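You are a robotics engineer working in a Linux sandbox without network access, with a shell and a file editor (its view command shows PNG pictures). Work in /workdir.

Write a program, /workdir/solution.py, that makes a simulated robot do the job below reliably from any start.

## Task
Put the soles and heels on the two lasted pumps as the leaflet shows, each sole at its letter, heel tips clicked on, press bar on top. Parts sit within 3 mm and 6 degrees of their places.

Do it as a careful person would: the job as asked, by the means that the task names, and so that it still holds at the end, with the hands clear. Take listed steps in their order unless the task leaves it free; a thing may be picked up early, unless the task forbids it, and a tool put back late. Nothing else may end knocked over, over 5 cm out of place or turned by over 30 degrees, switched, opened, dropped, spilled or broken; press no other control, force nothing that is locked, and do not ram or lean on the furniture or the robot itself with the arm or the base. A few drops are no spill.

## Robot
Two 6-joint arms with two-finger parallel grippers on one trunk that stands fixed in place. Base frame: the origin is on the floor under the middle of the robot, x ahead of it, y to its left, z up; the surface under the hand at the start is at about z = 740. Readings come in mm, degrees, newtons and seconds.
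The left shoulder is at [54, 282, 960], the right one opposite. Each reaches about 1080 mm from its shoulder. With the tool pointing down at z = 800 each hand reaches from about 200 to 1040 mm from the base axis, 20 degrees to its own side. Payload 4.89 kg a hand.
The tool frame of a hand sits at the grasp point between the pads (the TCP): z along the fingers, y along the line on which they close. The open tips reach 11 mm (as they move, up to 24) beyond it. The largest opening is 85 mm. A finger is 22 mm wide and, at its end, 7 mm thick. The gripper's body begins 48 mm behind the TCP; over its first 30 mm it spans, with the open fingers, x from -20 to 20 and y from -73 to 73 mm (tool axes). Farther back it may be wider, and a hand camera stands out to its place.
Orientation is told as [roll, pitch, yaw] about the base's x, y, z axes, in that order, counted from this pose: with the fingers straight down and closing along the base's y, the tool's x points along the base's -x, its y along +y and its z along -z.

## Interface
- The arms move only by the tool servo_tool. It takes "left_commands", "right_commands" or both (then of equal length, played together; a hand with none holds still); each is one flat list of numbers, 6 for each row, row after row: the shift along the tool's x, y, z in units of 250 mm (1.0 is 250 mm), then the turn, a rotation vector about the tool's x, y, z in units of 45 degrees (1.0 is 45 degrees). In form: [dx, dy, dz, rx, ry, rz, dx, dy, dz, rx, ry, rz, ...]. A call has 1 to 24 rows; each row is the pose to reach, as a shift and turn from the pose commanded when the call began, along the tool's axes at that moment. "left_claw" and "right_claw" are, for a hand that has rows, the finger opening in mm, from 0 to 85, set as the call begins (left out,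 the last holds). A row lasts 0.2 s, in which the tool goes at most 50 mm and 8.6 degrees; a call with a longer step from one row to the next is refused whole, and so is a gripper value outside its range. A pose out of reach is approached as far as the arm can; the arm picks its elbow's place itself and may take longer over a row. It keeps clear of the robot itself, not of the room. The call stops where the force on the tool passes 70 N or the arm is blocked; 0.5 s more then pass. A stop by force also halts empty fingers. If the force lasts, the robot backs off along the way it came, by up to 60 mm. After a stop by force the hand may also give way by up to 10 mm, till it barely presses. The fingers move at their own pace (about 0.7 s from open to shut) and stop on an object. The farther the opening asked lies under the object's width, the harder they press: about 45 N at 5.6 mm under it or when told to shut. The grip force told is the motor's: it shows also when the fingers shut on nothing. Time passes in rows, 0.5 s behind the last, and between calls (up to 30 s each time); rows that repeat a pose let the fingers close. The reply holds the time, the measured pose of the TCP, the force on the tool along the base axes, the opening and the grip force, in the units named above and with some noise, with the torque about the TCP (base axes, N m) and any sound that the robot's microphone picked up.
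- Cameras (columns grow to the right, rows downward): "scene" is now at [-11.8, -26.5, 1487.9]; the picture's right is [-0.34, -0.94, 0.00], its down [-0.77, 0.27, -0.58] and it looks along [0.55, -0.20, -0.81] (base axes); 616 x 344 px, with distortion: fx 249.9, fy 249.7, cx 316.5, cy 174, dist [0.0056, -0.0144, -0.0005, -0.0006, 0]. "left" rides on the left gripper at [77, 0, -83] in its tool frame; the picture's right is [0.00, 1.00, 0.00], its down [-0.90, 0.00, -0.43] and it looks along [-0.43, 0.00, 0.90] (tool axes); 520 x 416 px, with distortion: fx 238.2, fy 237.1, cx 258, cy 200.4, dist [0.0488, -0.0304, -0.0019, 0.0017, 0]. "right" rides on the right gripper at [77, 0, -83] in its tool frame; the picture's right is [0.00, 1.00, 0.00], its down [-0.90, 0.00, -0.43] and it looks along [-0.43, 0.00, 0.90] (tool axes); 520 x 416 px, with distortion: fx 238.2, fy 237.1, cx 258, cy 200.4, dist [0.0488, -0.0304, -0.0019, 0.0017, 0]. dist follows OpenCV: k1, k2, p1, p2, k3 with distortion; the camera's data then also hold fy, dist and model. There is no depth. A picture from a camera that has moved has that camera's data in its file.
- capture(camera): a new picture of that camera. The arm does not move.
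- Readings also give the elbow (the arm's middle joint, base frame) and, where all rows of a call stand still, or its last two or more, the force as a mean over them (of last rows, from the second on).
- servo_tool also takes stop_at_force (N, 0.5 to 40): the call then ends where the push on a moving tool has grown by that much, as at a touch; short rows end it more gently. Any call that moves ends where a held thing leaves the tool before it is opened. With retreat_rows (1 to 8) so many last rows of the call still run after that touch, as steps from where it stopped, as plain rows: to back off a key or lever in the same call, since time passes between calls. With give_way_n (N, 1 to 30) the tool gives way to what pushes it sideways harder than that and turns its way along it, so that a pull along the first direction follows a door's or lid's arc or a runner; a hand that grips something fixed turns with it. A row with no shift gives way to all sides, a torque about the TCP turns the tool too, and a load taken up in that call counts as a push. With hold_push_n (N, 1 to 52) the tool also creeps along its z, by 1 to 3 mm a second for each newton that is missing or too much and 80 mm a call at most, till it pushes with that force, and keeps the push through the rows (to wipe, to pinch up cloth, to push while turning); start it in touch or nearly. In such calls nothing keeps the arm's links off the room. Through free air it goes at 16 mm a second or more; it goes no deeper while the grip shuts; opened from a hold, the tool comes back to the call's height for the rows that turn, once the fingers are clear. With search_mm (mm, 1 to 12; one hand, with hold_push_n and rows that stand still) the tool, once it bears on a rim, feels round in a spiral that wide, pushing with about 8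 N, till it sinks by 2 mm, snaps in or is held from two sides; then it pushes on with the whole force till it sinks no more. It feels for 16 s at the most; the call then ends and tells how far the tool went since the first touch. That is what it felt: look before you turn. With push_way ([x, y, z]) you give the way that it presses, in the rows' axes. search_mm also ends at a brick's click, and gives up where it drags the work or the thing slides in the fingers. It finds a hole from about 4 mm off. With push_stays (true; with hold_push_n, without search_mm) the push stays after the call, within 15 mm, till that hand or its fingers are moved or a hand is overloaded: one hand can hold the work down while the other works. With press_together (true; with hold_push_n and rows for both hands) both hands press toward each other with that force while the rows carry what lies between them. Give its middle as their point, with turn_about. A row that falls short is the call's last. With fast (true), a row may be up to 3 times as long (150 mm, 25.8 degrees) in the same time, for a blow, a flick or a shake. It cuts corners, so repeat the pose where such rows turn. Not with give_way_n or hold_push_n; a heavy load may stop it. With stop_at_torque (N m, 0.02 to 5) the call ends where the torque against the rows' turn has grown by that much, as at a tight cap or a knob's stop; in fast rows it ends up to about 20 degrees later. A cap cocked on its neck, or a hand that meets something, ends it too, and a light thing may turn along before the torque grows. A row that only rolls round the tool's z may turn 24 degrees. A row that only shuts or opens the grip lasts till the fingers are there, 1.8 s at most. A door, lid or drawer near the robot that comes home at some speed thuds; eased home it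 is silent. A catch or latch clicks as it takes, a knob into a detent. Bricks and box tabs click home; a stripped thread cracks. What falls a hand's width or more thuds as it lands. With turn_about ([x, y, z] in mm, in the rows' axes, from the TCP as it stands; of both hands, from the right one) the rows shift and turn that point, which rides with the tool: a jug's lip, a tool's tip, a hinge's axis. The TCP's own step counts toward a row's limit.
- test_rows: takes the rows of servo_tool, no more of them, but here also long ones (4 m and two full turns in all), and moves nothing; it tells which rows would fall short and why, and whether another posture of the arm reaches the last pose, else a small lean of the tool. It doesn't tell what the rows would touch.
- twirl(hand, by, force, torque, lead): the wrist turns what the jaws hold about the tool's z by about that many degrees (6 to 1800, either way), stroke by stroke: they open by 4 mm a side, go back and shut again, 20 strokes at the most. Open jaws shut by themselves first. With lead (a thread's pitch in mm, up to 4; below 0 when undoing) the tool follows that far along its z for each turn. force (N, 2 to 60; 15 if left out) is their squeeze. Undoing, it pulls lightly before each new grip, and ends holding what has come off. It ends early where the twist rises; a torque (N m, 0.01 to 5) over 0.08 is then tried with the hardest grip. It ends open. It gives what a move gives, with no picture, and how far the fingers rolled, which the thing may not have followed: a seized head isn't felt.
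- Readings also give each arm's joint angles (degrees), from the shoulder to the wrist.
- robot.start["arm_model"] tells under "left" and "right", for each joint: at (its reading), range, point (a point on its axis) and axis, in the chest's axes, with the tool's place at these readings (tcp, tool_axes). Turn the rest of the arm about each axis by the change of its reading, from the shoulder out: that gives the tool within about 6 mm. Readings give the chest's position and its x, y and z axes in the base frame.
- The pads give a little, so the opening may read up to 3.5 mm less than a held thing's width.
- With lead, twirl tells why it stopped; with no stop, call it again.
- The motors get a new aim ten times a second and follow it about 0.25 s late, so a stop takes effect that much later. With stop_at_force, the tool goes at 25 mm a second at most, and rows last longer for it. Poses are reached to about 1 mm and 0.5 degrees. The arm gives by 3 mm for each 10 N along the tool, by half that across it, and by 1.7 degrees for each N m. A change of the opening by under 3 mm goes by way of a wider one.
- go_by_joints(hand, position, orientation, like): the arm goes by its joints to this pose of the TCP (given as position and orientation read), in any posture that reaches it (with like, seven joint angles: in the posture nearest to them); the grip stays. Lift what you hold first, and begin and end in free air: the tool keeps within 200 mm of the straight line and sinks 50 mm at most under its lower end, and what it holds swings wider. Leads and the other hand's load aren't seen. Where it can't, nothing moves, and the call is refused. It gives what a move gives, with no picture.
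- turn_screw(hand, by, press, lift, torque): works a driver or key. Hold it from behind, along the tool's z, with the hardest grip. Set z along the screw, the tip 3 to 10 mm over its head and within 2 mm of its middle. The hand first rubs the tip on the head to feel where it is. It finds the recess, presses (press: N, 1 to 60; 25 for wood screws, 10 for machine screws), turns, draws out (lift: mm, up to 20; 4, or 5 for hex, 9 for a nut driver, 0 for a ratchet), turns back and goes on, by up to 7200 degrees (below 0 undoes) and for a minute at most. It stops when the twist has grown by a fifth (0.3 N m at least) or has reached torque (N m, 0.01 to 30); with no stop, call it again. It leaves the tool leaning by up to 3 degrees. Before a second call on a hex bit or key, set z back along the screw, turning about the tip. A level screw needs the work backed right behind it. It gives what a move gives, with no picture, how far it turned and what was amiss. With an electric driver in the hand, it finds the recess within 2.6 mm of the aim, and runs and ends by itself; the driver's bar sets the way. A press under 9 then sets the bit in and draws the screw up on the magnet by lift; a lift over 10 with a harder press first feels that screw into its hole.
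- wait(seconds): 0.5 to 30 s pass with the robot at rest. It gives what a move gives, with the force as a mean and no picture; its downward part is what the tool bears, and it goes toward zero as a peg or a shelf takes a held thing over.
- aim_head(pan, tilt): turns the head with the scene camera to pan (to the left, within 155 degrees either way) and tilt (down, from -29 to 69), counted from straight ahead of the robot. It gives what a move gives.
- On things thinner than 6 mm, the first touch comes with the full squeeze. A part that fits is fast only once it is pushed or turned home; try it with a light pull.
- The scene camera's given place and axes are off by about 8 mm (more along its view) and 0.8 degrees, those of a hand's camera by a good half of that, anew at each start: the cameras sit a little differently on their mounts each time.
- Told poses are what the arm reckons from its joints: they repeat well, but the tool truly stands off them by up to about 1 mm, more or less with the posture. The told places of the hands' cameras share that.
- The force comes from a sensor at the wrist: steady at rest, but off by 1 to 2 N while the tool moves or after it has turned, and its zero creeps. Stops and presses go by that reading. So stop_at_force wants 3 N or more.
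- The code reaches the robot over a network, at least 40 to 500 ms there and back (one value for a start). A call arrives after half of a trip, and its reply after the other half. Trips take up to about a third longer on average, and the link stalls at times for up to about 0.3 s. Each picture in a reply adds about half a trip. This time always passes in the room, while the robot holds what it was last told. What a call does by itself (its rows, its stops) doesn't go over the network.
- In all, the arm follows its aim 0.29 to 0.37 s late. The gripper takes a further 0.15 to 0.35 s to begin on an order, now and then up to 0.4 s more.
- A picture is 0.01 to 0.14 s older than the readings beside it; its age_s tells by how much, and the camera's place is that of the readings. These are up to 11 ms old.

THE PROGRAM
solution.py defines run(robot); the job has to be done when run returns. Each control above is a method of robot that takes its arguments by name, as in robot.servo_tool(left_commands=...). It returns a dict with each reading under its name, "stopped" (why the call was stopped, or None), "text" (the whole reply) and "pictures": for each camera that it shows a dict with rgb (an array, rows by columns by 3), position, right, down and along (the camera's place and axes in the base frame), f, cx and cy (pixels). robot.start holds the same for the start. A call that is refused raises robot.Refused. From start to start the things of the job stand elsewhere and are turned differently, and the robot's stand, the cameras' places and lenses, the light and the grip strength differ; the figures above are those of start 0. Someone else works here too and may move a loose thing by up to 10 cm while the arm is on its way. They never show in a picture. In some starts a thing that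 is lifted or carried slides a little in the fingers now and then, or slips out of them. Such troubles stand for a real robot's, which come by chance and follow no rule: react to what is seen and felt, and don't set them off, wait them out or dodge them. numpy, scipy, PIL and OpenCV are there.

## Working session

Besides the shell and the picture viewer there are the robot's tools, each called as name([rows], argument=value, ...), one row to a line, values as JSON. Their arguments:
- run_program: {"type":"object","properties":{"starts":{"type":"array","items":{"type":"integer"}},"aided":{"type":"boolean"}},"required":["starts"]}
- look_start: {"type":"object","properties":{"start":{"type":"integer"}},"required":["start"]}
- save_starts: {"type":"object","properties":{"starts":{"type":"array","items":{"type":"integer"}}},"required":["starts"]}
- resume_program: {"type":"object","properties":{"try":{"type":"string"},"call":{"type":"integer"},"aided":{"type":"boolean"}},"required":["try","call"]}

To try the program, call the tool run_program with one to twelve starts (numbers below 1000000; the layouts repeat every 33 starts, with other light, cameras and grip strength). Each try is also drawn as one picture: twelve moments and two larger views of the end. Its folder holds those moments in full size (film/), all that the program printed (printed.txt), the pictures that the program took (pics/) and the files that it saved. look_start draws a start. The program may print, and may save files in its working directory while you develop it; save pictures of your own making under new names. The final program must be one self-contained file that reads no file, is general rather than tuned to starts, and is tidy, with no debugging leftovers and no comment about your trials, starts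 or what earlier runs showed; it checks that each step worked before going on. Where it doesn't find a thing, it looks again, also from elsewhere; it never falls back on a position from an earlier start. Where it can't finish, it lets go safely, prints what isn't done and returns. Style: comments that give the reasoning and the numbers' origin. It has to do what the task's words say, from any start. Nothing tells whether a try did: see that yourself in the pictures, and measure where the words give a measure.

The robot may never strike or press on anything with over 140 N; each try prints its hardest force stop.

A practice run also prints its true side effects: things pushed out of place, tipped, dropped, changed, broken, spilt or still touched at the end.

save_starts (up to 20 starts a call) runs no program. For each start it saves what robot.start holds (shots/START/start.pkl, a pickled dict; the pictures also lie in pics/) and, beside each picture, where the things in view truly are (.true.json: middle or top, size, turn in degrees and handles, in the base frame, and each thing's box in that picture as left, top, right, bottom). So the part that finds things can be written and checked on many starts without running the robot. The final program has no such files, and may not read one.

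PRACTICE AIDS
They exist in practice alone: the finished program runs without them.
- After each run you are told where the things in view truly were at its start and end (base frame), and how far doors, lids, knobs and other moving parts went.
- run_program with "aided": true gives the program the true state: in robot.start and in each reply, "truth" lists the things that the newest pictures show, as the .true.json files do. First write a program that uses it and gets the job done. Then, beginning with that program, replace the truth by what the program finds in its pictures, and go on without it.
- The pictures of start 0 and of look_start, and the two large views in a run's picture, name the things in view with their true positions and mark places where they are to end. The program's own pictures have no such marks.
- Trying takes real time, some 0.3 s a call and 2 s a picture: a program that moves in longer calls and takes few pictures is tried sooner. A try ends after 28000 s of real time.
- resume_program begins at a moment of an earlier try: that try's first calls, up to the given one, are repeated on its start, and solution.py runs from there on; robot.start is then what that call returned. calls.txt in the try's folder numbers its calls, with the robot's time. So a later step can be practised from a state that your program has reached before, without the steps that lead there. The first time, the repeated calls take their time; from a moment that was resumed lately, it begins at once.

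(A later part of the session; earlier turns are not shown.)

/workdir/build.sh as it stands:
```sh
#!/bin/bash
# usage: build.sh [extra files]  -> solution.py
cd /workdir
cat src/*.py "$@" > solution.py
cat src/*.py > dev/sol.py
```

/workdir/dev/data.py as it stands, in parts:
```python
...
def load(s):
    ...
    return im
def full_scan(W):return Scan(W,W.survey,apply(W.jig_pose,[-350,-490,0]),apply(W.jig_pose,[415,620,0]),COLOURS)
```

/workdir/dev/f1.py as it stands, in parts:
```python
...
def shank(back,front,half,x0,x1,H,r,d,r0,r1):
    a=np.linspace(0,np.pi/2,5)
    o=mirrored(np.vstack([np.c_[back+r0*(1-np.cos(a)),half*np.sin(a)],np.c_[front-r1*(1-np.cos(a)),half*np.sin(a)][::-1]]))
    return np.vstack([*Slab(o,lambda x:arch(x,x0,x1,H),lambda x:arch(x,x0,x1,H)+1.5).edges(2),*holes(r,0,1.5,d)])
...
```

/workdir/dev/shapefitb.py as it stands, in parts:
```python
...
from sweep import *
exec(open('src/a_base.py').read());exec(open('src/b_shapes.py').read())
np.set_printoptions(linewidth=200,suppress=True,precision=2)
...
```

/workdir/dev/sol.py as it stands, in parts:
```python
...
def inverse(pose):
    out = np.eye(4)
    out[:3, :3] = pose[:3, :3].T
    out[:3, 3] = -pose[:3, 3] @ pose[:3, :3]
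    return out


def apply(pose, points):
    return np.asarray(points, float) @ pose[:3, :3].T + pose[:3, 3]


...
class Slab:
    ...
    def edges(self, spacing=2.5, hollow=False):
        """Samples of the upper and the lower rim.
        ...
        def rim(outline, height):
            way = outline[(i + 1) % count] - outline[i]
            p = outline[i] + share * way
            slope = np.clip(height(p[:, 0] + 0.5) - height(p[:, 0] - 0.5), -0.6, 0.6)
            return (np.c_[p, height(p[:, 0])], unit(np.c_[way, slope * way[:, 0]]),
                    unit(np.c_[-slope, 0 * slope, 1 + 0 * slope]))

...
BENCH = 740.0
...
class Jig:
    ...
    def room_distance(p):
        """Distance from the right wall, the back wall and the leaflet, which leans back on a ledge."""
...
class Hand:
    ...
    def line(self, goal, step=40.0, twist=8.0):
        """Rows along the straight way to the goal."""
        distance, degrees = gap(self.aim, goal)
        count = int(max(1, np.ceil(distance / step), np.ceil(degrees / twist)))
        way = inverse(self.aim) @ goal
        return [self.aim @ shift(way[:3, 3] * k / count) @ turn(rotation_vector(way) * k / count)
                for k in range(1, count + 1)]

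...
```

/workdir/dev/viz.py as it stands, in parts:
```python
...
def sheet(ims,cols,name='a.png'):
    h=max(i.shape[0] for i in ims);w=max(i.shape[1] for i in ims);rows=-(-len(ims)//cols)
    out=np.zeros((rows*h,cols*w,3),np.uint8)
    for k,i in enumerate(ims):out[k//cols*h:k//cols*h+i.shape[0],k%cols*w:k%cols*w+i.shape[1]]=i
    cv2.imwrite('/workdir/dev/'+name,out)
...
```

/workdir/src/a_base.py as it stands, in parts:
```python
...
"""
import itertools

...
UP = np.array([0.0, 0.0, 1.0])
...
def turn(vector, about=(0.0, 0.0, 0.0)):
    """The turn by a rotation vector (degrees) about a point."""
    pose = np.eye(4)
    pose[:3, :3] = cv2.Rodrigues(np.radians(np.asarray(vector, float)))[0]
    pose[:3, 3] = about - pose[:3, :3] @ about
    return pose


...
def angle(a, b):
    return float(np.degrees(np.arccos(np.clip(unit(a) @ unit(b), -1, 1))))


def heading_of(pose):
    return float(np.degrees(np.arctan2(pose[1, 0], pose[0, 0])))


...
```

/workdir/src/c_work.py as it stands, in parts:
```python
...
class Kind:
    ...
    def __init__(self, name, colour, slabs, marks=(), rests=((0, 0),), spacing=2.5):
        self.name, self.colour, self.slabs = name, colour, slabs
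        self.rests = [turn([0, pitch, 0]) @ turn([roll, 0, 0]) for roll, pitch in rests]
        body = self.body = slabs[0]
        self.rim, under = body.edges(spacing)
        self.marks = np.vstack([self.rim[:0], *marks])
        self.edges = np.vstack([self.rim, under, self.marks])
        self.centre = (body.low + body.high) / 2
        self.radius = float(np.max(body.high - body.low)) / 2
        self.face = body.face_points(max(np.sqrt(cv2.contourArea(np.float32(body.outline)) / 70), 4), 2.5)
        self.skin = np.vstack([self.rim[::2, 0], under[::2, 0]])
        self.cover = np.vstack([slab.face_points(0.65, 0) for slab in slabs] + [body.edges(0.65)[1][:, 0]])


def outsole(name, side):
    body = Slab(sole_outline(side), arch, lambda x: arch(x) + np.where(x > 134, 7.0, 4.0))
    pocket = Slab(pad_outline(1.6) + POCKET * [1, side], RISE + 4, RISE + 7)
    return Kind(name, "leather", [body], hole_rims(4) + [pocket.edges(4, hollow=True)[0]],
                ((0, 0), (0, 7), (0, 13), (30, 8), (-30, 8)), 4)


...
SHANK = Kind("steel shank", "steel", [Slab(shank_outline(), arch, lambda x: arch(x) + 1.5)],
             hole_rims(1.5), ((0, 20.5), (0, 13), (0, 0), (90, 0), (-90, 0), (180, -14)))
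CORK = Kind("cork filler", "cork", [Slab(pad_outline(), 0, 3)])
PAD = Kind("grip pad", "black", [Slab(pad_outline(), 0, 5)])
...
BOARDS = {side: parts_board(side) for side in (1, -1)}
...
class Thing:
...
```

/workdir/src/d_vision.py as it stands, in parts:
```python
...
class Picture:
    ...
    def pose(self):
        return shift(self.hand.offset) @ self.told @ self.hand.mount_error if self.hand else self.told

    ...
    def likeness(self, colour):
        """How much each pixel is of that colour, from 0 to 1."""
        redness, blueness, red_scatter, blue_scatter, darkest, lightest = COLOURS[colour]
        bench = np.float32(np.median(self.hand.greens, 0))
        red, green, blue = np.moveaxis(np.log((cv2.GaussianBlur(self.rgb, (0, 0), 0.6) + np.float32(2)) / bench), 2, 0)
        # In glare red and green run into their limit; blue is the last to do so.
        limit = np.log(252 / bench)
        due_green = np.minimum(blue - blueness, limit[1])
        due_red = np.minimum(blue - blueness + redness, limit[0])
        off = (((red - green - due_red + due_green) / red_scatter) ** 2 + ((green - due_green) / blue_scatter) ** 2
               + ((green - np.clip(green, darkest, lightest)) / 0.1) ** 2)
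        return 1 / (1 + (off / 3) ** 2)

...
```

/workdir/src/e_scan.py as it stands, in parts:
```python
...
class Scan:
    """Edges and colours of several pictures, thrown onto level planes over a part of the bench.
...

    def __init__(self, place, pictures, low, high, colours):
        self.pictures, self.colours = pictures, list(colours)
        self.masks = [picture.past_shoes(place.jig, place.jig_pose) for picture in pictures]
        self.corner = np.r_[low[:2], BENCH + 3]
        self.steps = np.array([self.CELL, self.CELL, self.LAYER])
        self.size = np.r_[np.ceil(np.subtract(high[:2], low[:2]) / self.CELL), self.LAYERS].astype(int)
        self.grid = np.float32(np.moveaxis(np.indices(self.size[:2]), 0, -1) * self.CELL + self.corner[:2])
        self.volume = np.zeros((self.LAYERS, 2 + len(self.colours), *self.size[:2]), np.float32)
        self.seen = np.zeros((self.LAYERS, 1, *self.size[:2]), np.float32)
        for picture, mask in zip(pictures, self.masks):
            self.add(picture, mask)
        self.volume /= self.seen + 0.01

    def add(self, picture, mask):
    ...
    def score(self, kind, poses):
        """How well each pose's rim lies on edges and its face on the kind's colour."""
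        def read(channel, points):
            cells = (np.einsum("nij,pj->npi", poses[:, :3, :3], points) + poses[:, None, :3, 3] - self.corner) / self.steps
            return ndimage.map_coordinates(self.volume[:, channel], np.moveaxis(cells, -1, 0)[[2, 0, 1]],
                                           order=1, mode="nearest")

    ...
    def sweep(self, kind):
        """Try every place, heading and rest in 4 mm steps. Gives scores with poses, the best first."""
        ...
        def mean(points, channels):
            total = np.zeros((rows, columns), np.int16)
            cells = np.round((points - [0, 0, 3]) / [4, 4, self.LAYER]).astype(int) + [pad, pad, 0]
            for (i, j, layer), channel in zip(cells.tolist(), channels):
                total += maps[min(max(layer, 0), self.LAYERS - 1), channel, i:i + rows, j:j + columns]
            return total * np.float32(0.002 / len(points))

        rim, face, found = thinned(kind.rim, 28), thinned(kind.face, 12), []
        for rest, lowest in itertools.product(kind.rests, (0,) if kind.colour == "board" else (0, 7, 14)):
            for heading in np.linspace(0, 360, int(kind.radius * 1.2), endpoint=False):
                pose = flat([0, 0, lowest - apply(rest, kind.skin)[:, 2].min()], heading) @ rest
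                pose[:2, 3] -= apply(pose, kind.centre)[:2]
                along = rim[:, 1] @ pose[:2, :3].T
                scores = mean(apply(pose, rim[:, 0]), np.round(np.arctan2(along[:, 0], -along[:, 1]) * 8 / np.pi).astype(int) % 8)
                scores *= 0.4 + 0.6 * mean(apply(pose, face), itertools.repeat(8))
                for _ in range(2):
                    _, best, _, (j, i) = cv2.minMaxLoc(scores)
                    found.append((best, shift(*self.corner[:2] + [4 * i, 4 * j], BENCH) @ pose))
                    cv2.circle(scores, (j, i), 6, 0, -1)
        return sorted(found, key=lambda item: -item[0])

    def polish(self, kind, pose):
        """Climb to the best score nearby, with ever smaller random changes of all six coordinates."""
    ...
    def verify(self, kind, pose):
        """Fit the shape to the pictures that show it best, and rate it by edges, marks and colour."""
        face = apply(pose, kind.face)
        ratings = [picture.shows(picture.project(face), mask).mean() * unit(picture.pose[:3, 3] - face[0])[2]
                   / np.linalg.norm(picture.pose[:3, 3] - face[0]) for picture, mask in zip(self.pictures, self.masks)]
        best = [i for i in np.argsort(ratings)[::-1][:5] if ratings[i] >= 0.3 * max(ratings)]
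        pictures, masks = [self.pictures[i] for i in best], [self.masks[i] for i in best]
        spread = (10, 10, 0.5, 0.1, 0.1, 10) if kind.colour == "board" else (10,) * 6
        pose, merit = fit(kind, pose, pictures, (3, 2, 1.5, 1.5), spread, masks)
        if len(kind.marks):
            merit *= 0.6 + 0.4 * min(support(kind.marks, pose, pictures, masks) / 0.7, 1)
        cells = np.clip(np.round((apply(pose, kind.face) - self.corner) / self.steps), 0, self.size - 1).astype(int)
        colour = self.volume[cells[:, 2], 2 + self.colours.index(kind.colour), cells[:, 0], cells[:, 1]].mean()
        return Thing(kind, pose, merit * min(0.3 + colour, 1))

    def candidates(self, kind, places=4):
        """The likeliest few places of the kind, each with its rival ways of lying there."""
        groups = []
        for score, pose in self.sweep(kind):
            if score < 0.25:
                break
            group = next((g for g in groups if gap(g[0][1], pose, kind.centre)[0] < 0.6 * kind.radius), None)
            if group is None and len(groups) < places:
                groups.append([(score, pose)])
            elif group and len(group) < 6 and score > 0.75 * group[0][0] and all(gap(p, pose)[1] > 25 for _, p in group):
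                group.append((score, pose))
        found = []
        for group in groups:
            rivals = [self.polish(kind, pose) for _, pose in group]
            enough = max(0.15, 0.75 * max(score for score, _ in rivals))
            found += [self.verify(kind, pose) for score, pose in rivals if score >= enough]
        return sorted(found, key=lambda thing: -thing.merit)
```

View /workdir/dev/a.png

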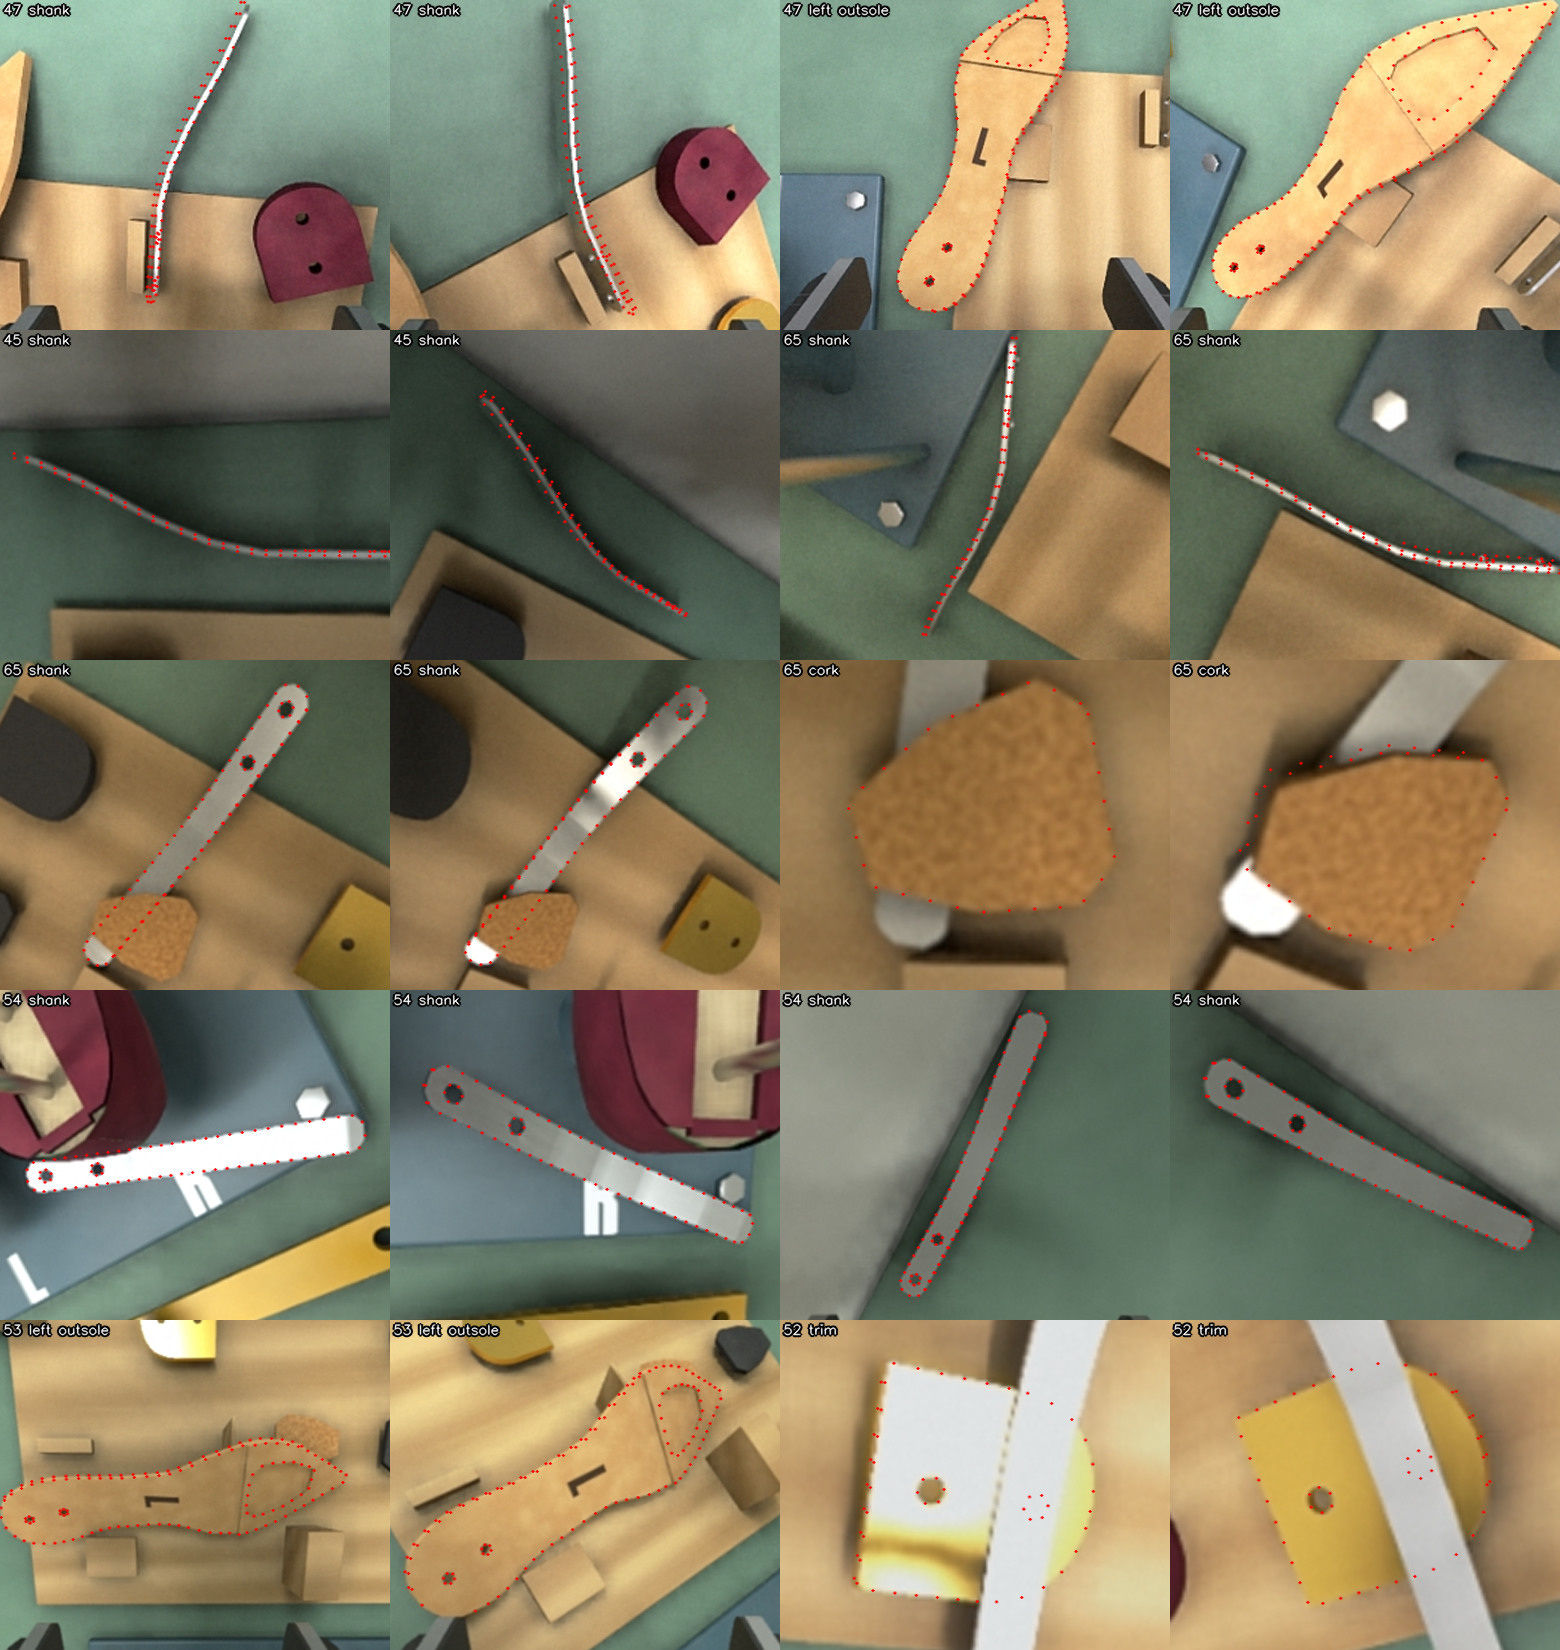

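```bash
cd /workdir && python - <<'EOF'
s=open('src/c_work.py').read()
s=s.replace("((0, 20.5), (0, 13), (0, 0), (90, 0), (-90, 0), (180, -14)))\n","""((0, 20.5), (0, 13), (0, 0), (180, -14)))
SHANK.guises += [on_edge(SHANK, 1), on_edge(SHANK, -1)]
""")
s=s.replace('''        body = self.body = slabs[0]
''','''        self.guises = [self]
        body = self.body = slabs[0]
''')
s=s.replace('''def outsole(name''','''def on_edge(shank, side):
    """A shank on edge mirrors the bench in its faces; all that shows is its upper edge, a bright line."""
    guise = copy.copy(shank)
    guise.colour, guise.rests, guise.marks = "line", [turn([90 * side, 0, 0])], shank.marks[:0]
    upper = shank.edges[side * shank.edges[:, 0, 1] > 5]
    guise.face = (upper[:, 0] + upper[:, 4] / 2)[:len(upper) // 2]
    upper[:, 0] += 0.5 * upper[:, 2]  # blur widens so thin a line
    upper[:, 4] *= 10
    guise.rim = guise.edges = upper
    return guise


def outsole(name''')
open('src/c_work.py','w').write(s)
s=open('src/a_base.py').read()
s=s.replace("import itertools","import copy\nimport itertools")
open('src/a_base.py','w').write(s)
s=open('src/d_vision.py').read()
s=s.replace('''        redness, blueness, red_scatter''','''        if colour == "line":
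            blue = np.log(cv2.GaussianBlur(np.float32(self.rgb[..., 2]), (0, 0), 0.8) + 10)
            ridge = cv2.morphologyEx(blue, cv2.MORPH_TOPHAT, cv2.getStructuringElement(cv2.MORPH_ELLIPSE, (7, 7)))
            return cv2.dilate(ridge ** 3 / (ridge ** 3 + 0.1 ** 3), np.ones((3, 3)))
        redness, blueness, red_scatter''')
open('src/d_vision.py','w').write(s)
s=open('src/e_scan.py').read()
s=s.replace('''    def __init__(self, place, pictures, low, high, colours):
        self.pictures, self.colours = pictures, list(colours)
''','''    def __init__(self, place, pictures, low, high, kinds):
        self.pictures = pictures
        self.colours = ["green"] + sorted({guise.colour for kind in kinds for guise in kind.guises})
''').replace("return Thing(kind, pose, merit * min","return Thing(kind.guises[0], pose, merit * min")
s=s.replace('''    def candidates(self, kind, places=4):
        """The likeliest''','''    def candidates(self, kind, places=4):
        return sorted((thing for guise in kind.guises for thing in self.sightings(guise, places)),
                      key=lambda thing: -thing.merit)

    def sightings(self, kind, places):
        """The likeliest''').replace("        return sorted(found, key=lambda thing: -thing.merit)\n","        return found\n")
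open('src/e_scan.py','w').write(s)
EOF
./build.sh; cd dev; sed -i 's/\[415,620,0\]),COLOURS)/[415,620,0]),[*K.values(),*BOARDS.values()])/' data.py; cat > t.py <<'EOF'
from data import *
import sys
def f(C):return [(round(float(x.merit),2),*x.centre.round().astype(int).tolist(),round(heading_of(x.pose)),round(angle(x.pose[:3,2],UP))) for x in C]
for s in map(int,sys.argv[1:]):
    W=load(s);S=full_scan(W)
    print(s,'survey',f(S.candidates(SHANK,5)[:7]),'\n   boards',[f([b for b in S.candidates(k,2) if (b.centre[1]-W.jig_pose[1,3])*side>0]) for side,k in BOARDS.items()])
    for t in W.truth:
        k=t['kind'];c=np.array(t['centre'])
        if k is not SHANK:continue
        S=Scan(W,t['close'],c-k.radius-40,c+k.radius+40,[k]);C=S.candidates(k,2)
        print('  ',t['centre'],t.get('tilt'),f(C[:3]))
EOF
python t.py 47 45 > /tmp/o1 & python t.py 65 54; wait; cat /tmp/o1
```

```text
65 survey [(0.87, 763, -75, 747, 25, 89), (0.79, 743, -79, 747, 180, 90), (0.45, 807, -50, 747, -154, 90), (0.41, 679, -79, 743, -154, 96), (0.4, 724, -89, 752, 39, 70), (0.39, 632, -694, 762, 3, 153), (0.39, 819, -44, 747, 2, 90)] 
   boards [[(0.74, 637, 64, 743, 1, 0), (0.37, 637, 64, 743, -179, 0)], [(0.41, 666, -495, 742, 0, 0), (0.34, 666, -495, 742, -180, 0)]]
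   [763.0, -74.0, 747.0] 90 [(0.98, 764, -74, 746, 25, 91), (0.87, 743, -79, 747, 180, 87), (0.43, 694, -73, 749, 0, 75)]
   [720.0, -582.0, 758.0] 21 [(0.85, 720, -582, 759, 81, 21), (0.42, 720, -585, 759, -100, 11), (0.41, 713, -628, 770, -99, 6)]
54 survey [(0.57, 501, -685, 740, 15, 132), (0.43, 488, -679, 754, 1, 22), (0.43, 483, -678, 757, -178, 9), (0.41, 816, 71, 753, 98, 27), (0.39, 608, -694, 765, -10, 33), (0.38, 817, 99, 758, 100, 30), (0.36, 483, -660, 762, 10, 146)] 
   boards [[(0.42, 642, 65, 742, 0, 0), (0.33, 642, 65, 742, 180, 0)], [(0.74, 739, -512, 742, 2, 0), (0.32, 739, -511, 742, -178, 0)]]
   [551.0, -279.0, 762.0] 21 [(0.96, 551, -280, 763, -112, 21), (0.66, 552, -280, 753, -115, 167), (0.53, 551, -280, 763, 68, 6)]
   [490.0, -679.0, 752.0] 21 [(0.95, 489, -680, 753, -174, 21), (0.49, 490, -683, 739, 179, 154), (0.44, 492, -679, 755, 6, 8)]
47 survey [(0.86, 541, -512, 757, 167, 21), (0.79, 434, 179, 745, 177, 101), (0.69, 454, 174, 746, -28, 100), (0.61, 541, -514, 747, 163, 161), (0.48, 541, -512, 759, -13, 8), (0.41, 361, -640, 749, -175, 142), (0.38, 482, -649, 762, 179, 71)] 
   boards [[(0.34, 608, 134, 743, -2, 0), (0.2, 608, 134, 743, 178, 0)], [(0.49, 694, -441, 741, 0, 0), (0.4, 694, -441, 741, 180, 0)]]
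   [436.0, 178.0, 750.0] 102 [(0.96, 436, 179, 749, 177, 102), (0.84, 455, 173, 750, -28, 102), (0.36, 441, 179, 759, 178, 106)]
   [541.0, -511.0, 758.0] 21 [(0.93, 541, -512, 759, 167, 21), (0.57, 548, -513, 761, -12, 8), (0.41, 503, -504, 763, 167, 5)]
45 survey [(0.86, 741, -667, 745, -1, 93), (0.81, 629, 116, 761, 134, 20), (0.67, 726, -663, 748, 152, 91), (0.53, 712, -652, 762, 153, 101), (0.48, 778, -662, 758, -29, 26), (0.44, 810, -675, 745, 177, 86), (0.43, 704, -655, 760, 9, 101)] 
   boards [[(0.44, 697, 53, 743, -2, 0), (0.34, 697, 53, 743, 178, 0)], [(0.72, 643, -506, 743, 0, 0), (0.31, 643, -506, 743, 180, 0)]]
   [630.0, 116.0, 758.0] 21 [(0.83, 630, 116, 759, 134, 21), (0.39, 631, 116, 758, -46, 9), (0.32, 543, 105, 744, 80, 147)]
   [741.0, -666.0, 747.0] 90 [(0.97, 742, -666, 747, -1, 95), (0.81, 721, -661, 747, 154, 94), (0.4, 805, -672, 763, -26, 24)]
```

```bash
cd /workdir && python - <<'EOF'
s=open('src/e_scan.py').read()
s=s.replace('''                scores = mean(apply(pose, rim[:, 0]), np.round(np.arctan2(along[:, 0], -along[:, 1]) * 8 / np.pi).astype(int) % 8)
''','''                points, ways = apply(pose, rim[:, 0]), np.arctan2(along[:, 0], -along[:, 1]) * 8 / np.pi
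                ways = np.round(ways).astype(int) % 8
                # Both sides have to match, or any straight edge would get half the score.
                scores = np.sqrt(mean(points[:14], ways[:14]) * mean(points[14:], ways[14:]))
''')
s=s.replace('''        self.volume /= self.seen + 0.01
''','''        indoors = place.jig.room_distance(apply(inverse(place.jig_pose), np.insert(self.grid, 2, BENCH, -1))) > 2
        self.volume *= indoors / (self.seen + 0.01)
''')
open('src/e_scan.py','w').write(s)
EOF
./build.sh; cd dev; cat > t.py <<'EOF'
from data import *
import sys
def f(C):return [(round(float(x.merit),2),*x.centre.round().astype(int).tolist(),round(heading_of(x.pose)),round(angle(x.pose[:3,2],UP))) for x in C]
ims=[]
for s in map(int,sys.argv[1:]):
    W=load(s);S=full_scan(W)
    print(s,'survey',f(S.candidates(SHANK,5)[:7]))
    sw=S.sweep(SHANK)
    for t in W.truth:
        if t['kind'] is SHANK:
            print([(i,round(a,2),round(heading_of(p))) for i,(a,p) in enumerate(sw) if np.linalg.norm((apply(p,SHANK.centre)-t['centre'])[:2])<10][:3],round(sw[0][0],2),S.polish(SHANK,t['pose'])[0],S.verify(SHANK,t['pose']).merit)
    v=S.volume[2];e=np.dstack([np.hypot(v[0],v[1]),np.hypot(v[0],v[1]),v[2+S.colours.index('steel')]])
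    ims.append(cv2.resize(np.uint8(e[::-1,::-1].clip(0,1)*255),None,fx=1.6,fy=1.6))
sheet(ims,2)
EOF
python t.py 65 54
```

```text
65 survey [(0.87, 763, -75, 747, 25, 89), (0.79, 743, -79, 747, 180, 88), (0.79, 720, -582, 759, 81, 21), (0.48, 697, -75, 745, 0, 98), (0.46, 714, -88, 764, -164, 14), (0.45, 807, -50, 747, -154, 90), (0.41, 679, -79, 743, -154, 96)]
[(387, 0.32, -174), (462, 0.3, 17), (526, 0.29, -174)] 0.56 0.17078885236650154 0.0824465535980077
[(0, 0.56, 80), (19, 0.49, -97), (68, 0.46, 80)] 0.56 0.416384038277444 0.7893975420340229
54 survey [(0.78, 551, -279, 762, -112, 21), (0.57, 501, -685, 740, 15, 132), (0.43, 488, -679, 754, 1, 22), (0.43, 483, -678, 757, -178, 9), (0.42, 430, -683, 765, 11, 22), (0.42, 550, -281, 762, 67, 11), (0.41, 816, 71, 753, 98, 27)]
[(58, 0.64, -114), (61, 0.64, -110), (97, 0.6, 68)] 0.86 0.5365318053036742 0.7753872753703834
[(0, 0.86, 178), (1, 0.85, -174), (2, 0.83, 0)] 0.86 0.6153289167502776 0.9245596597149834
```

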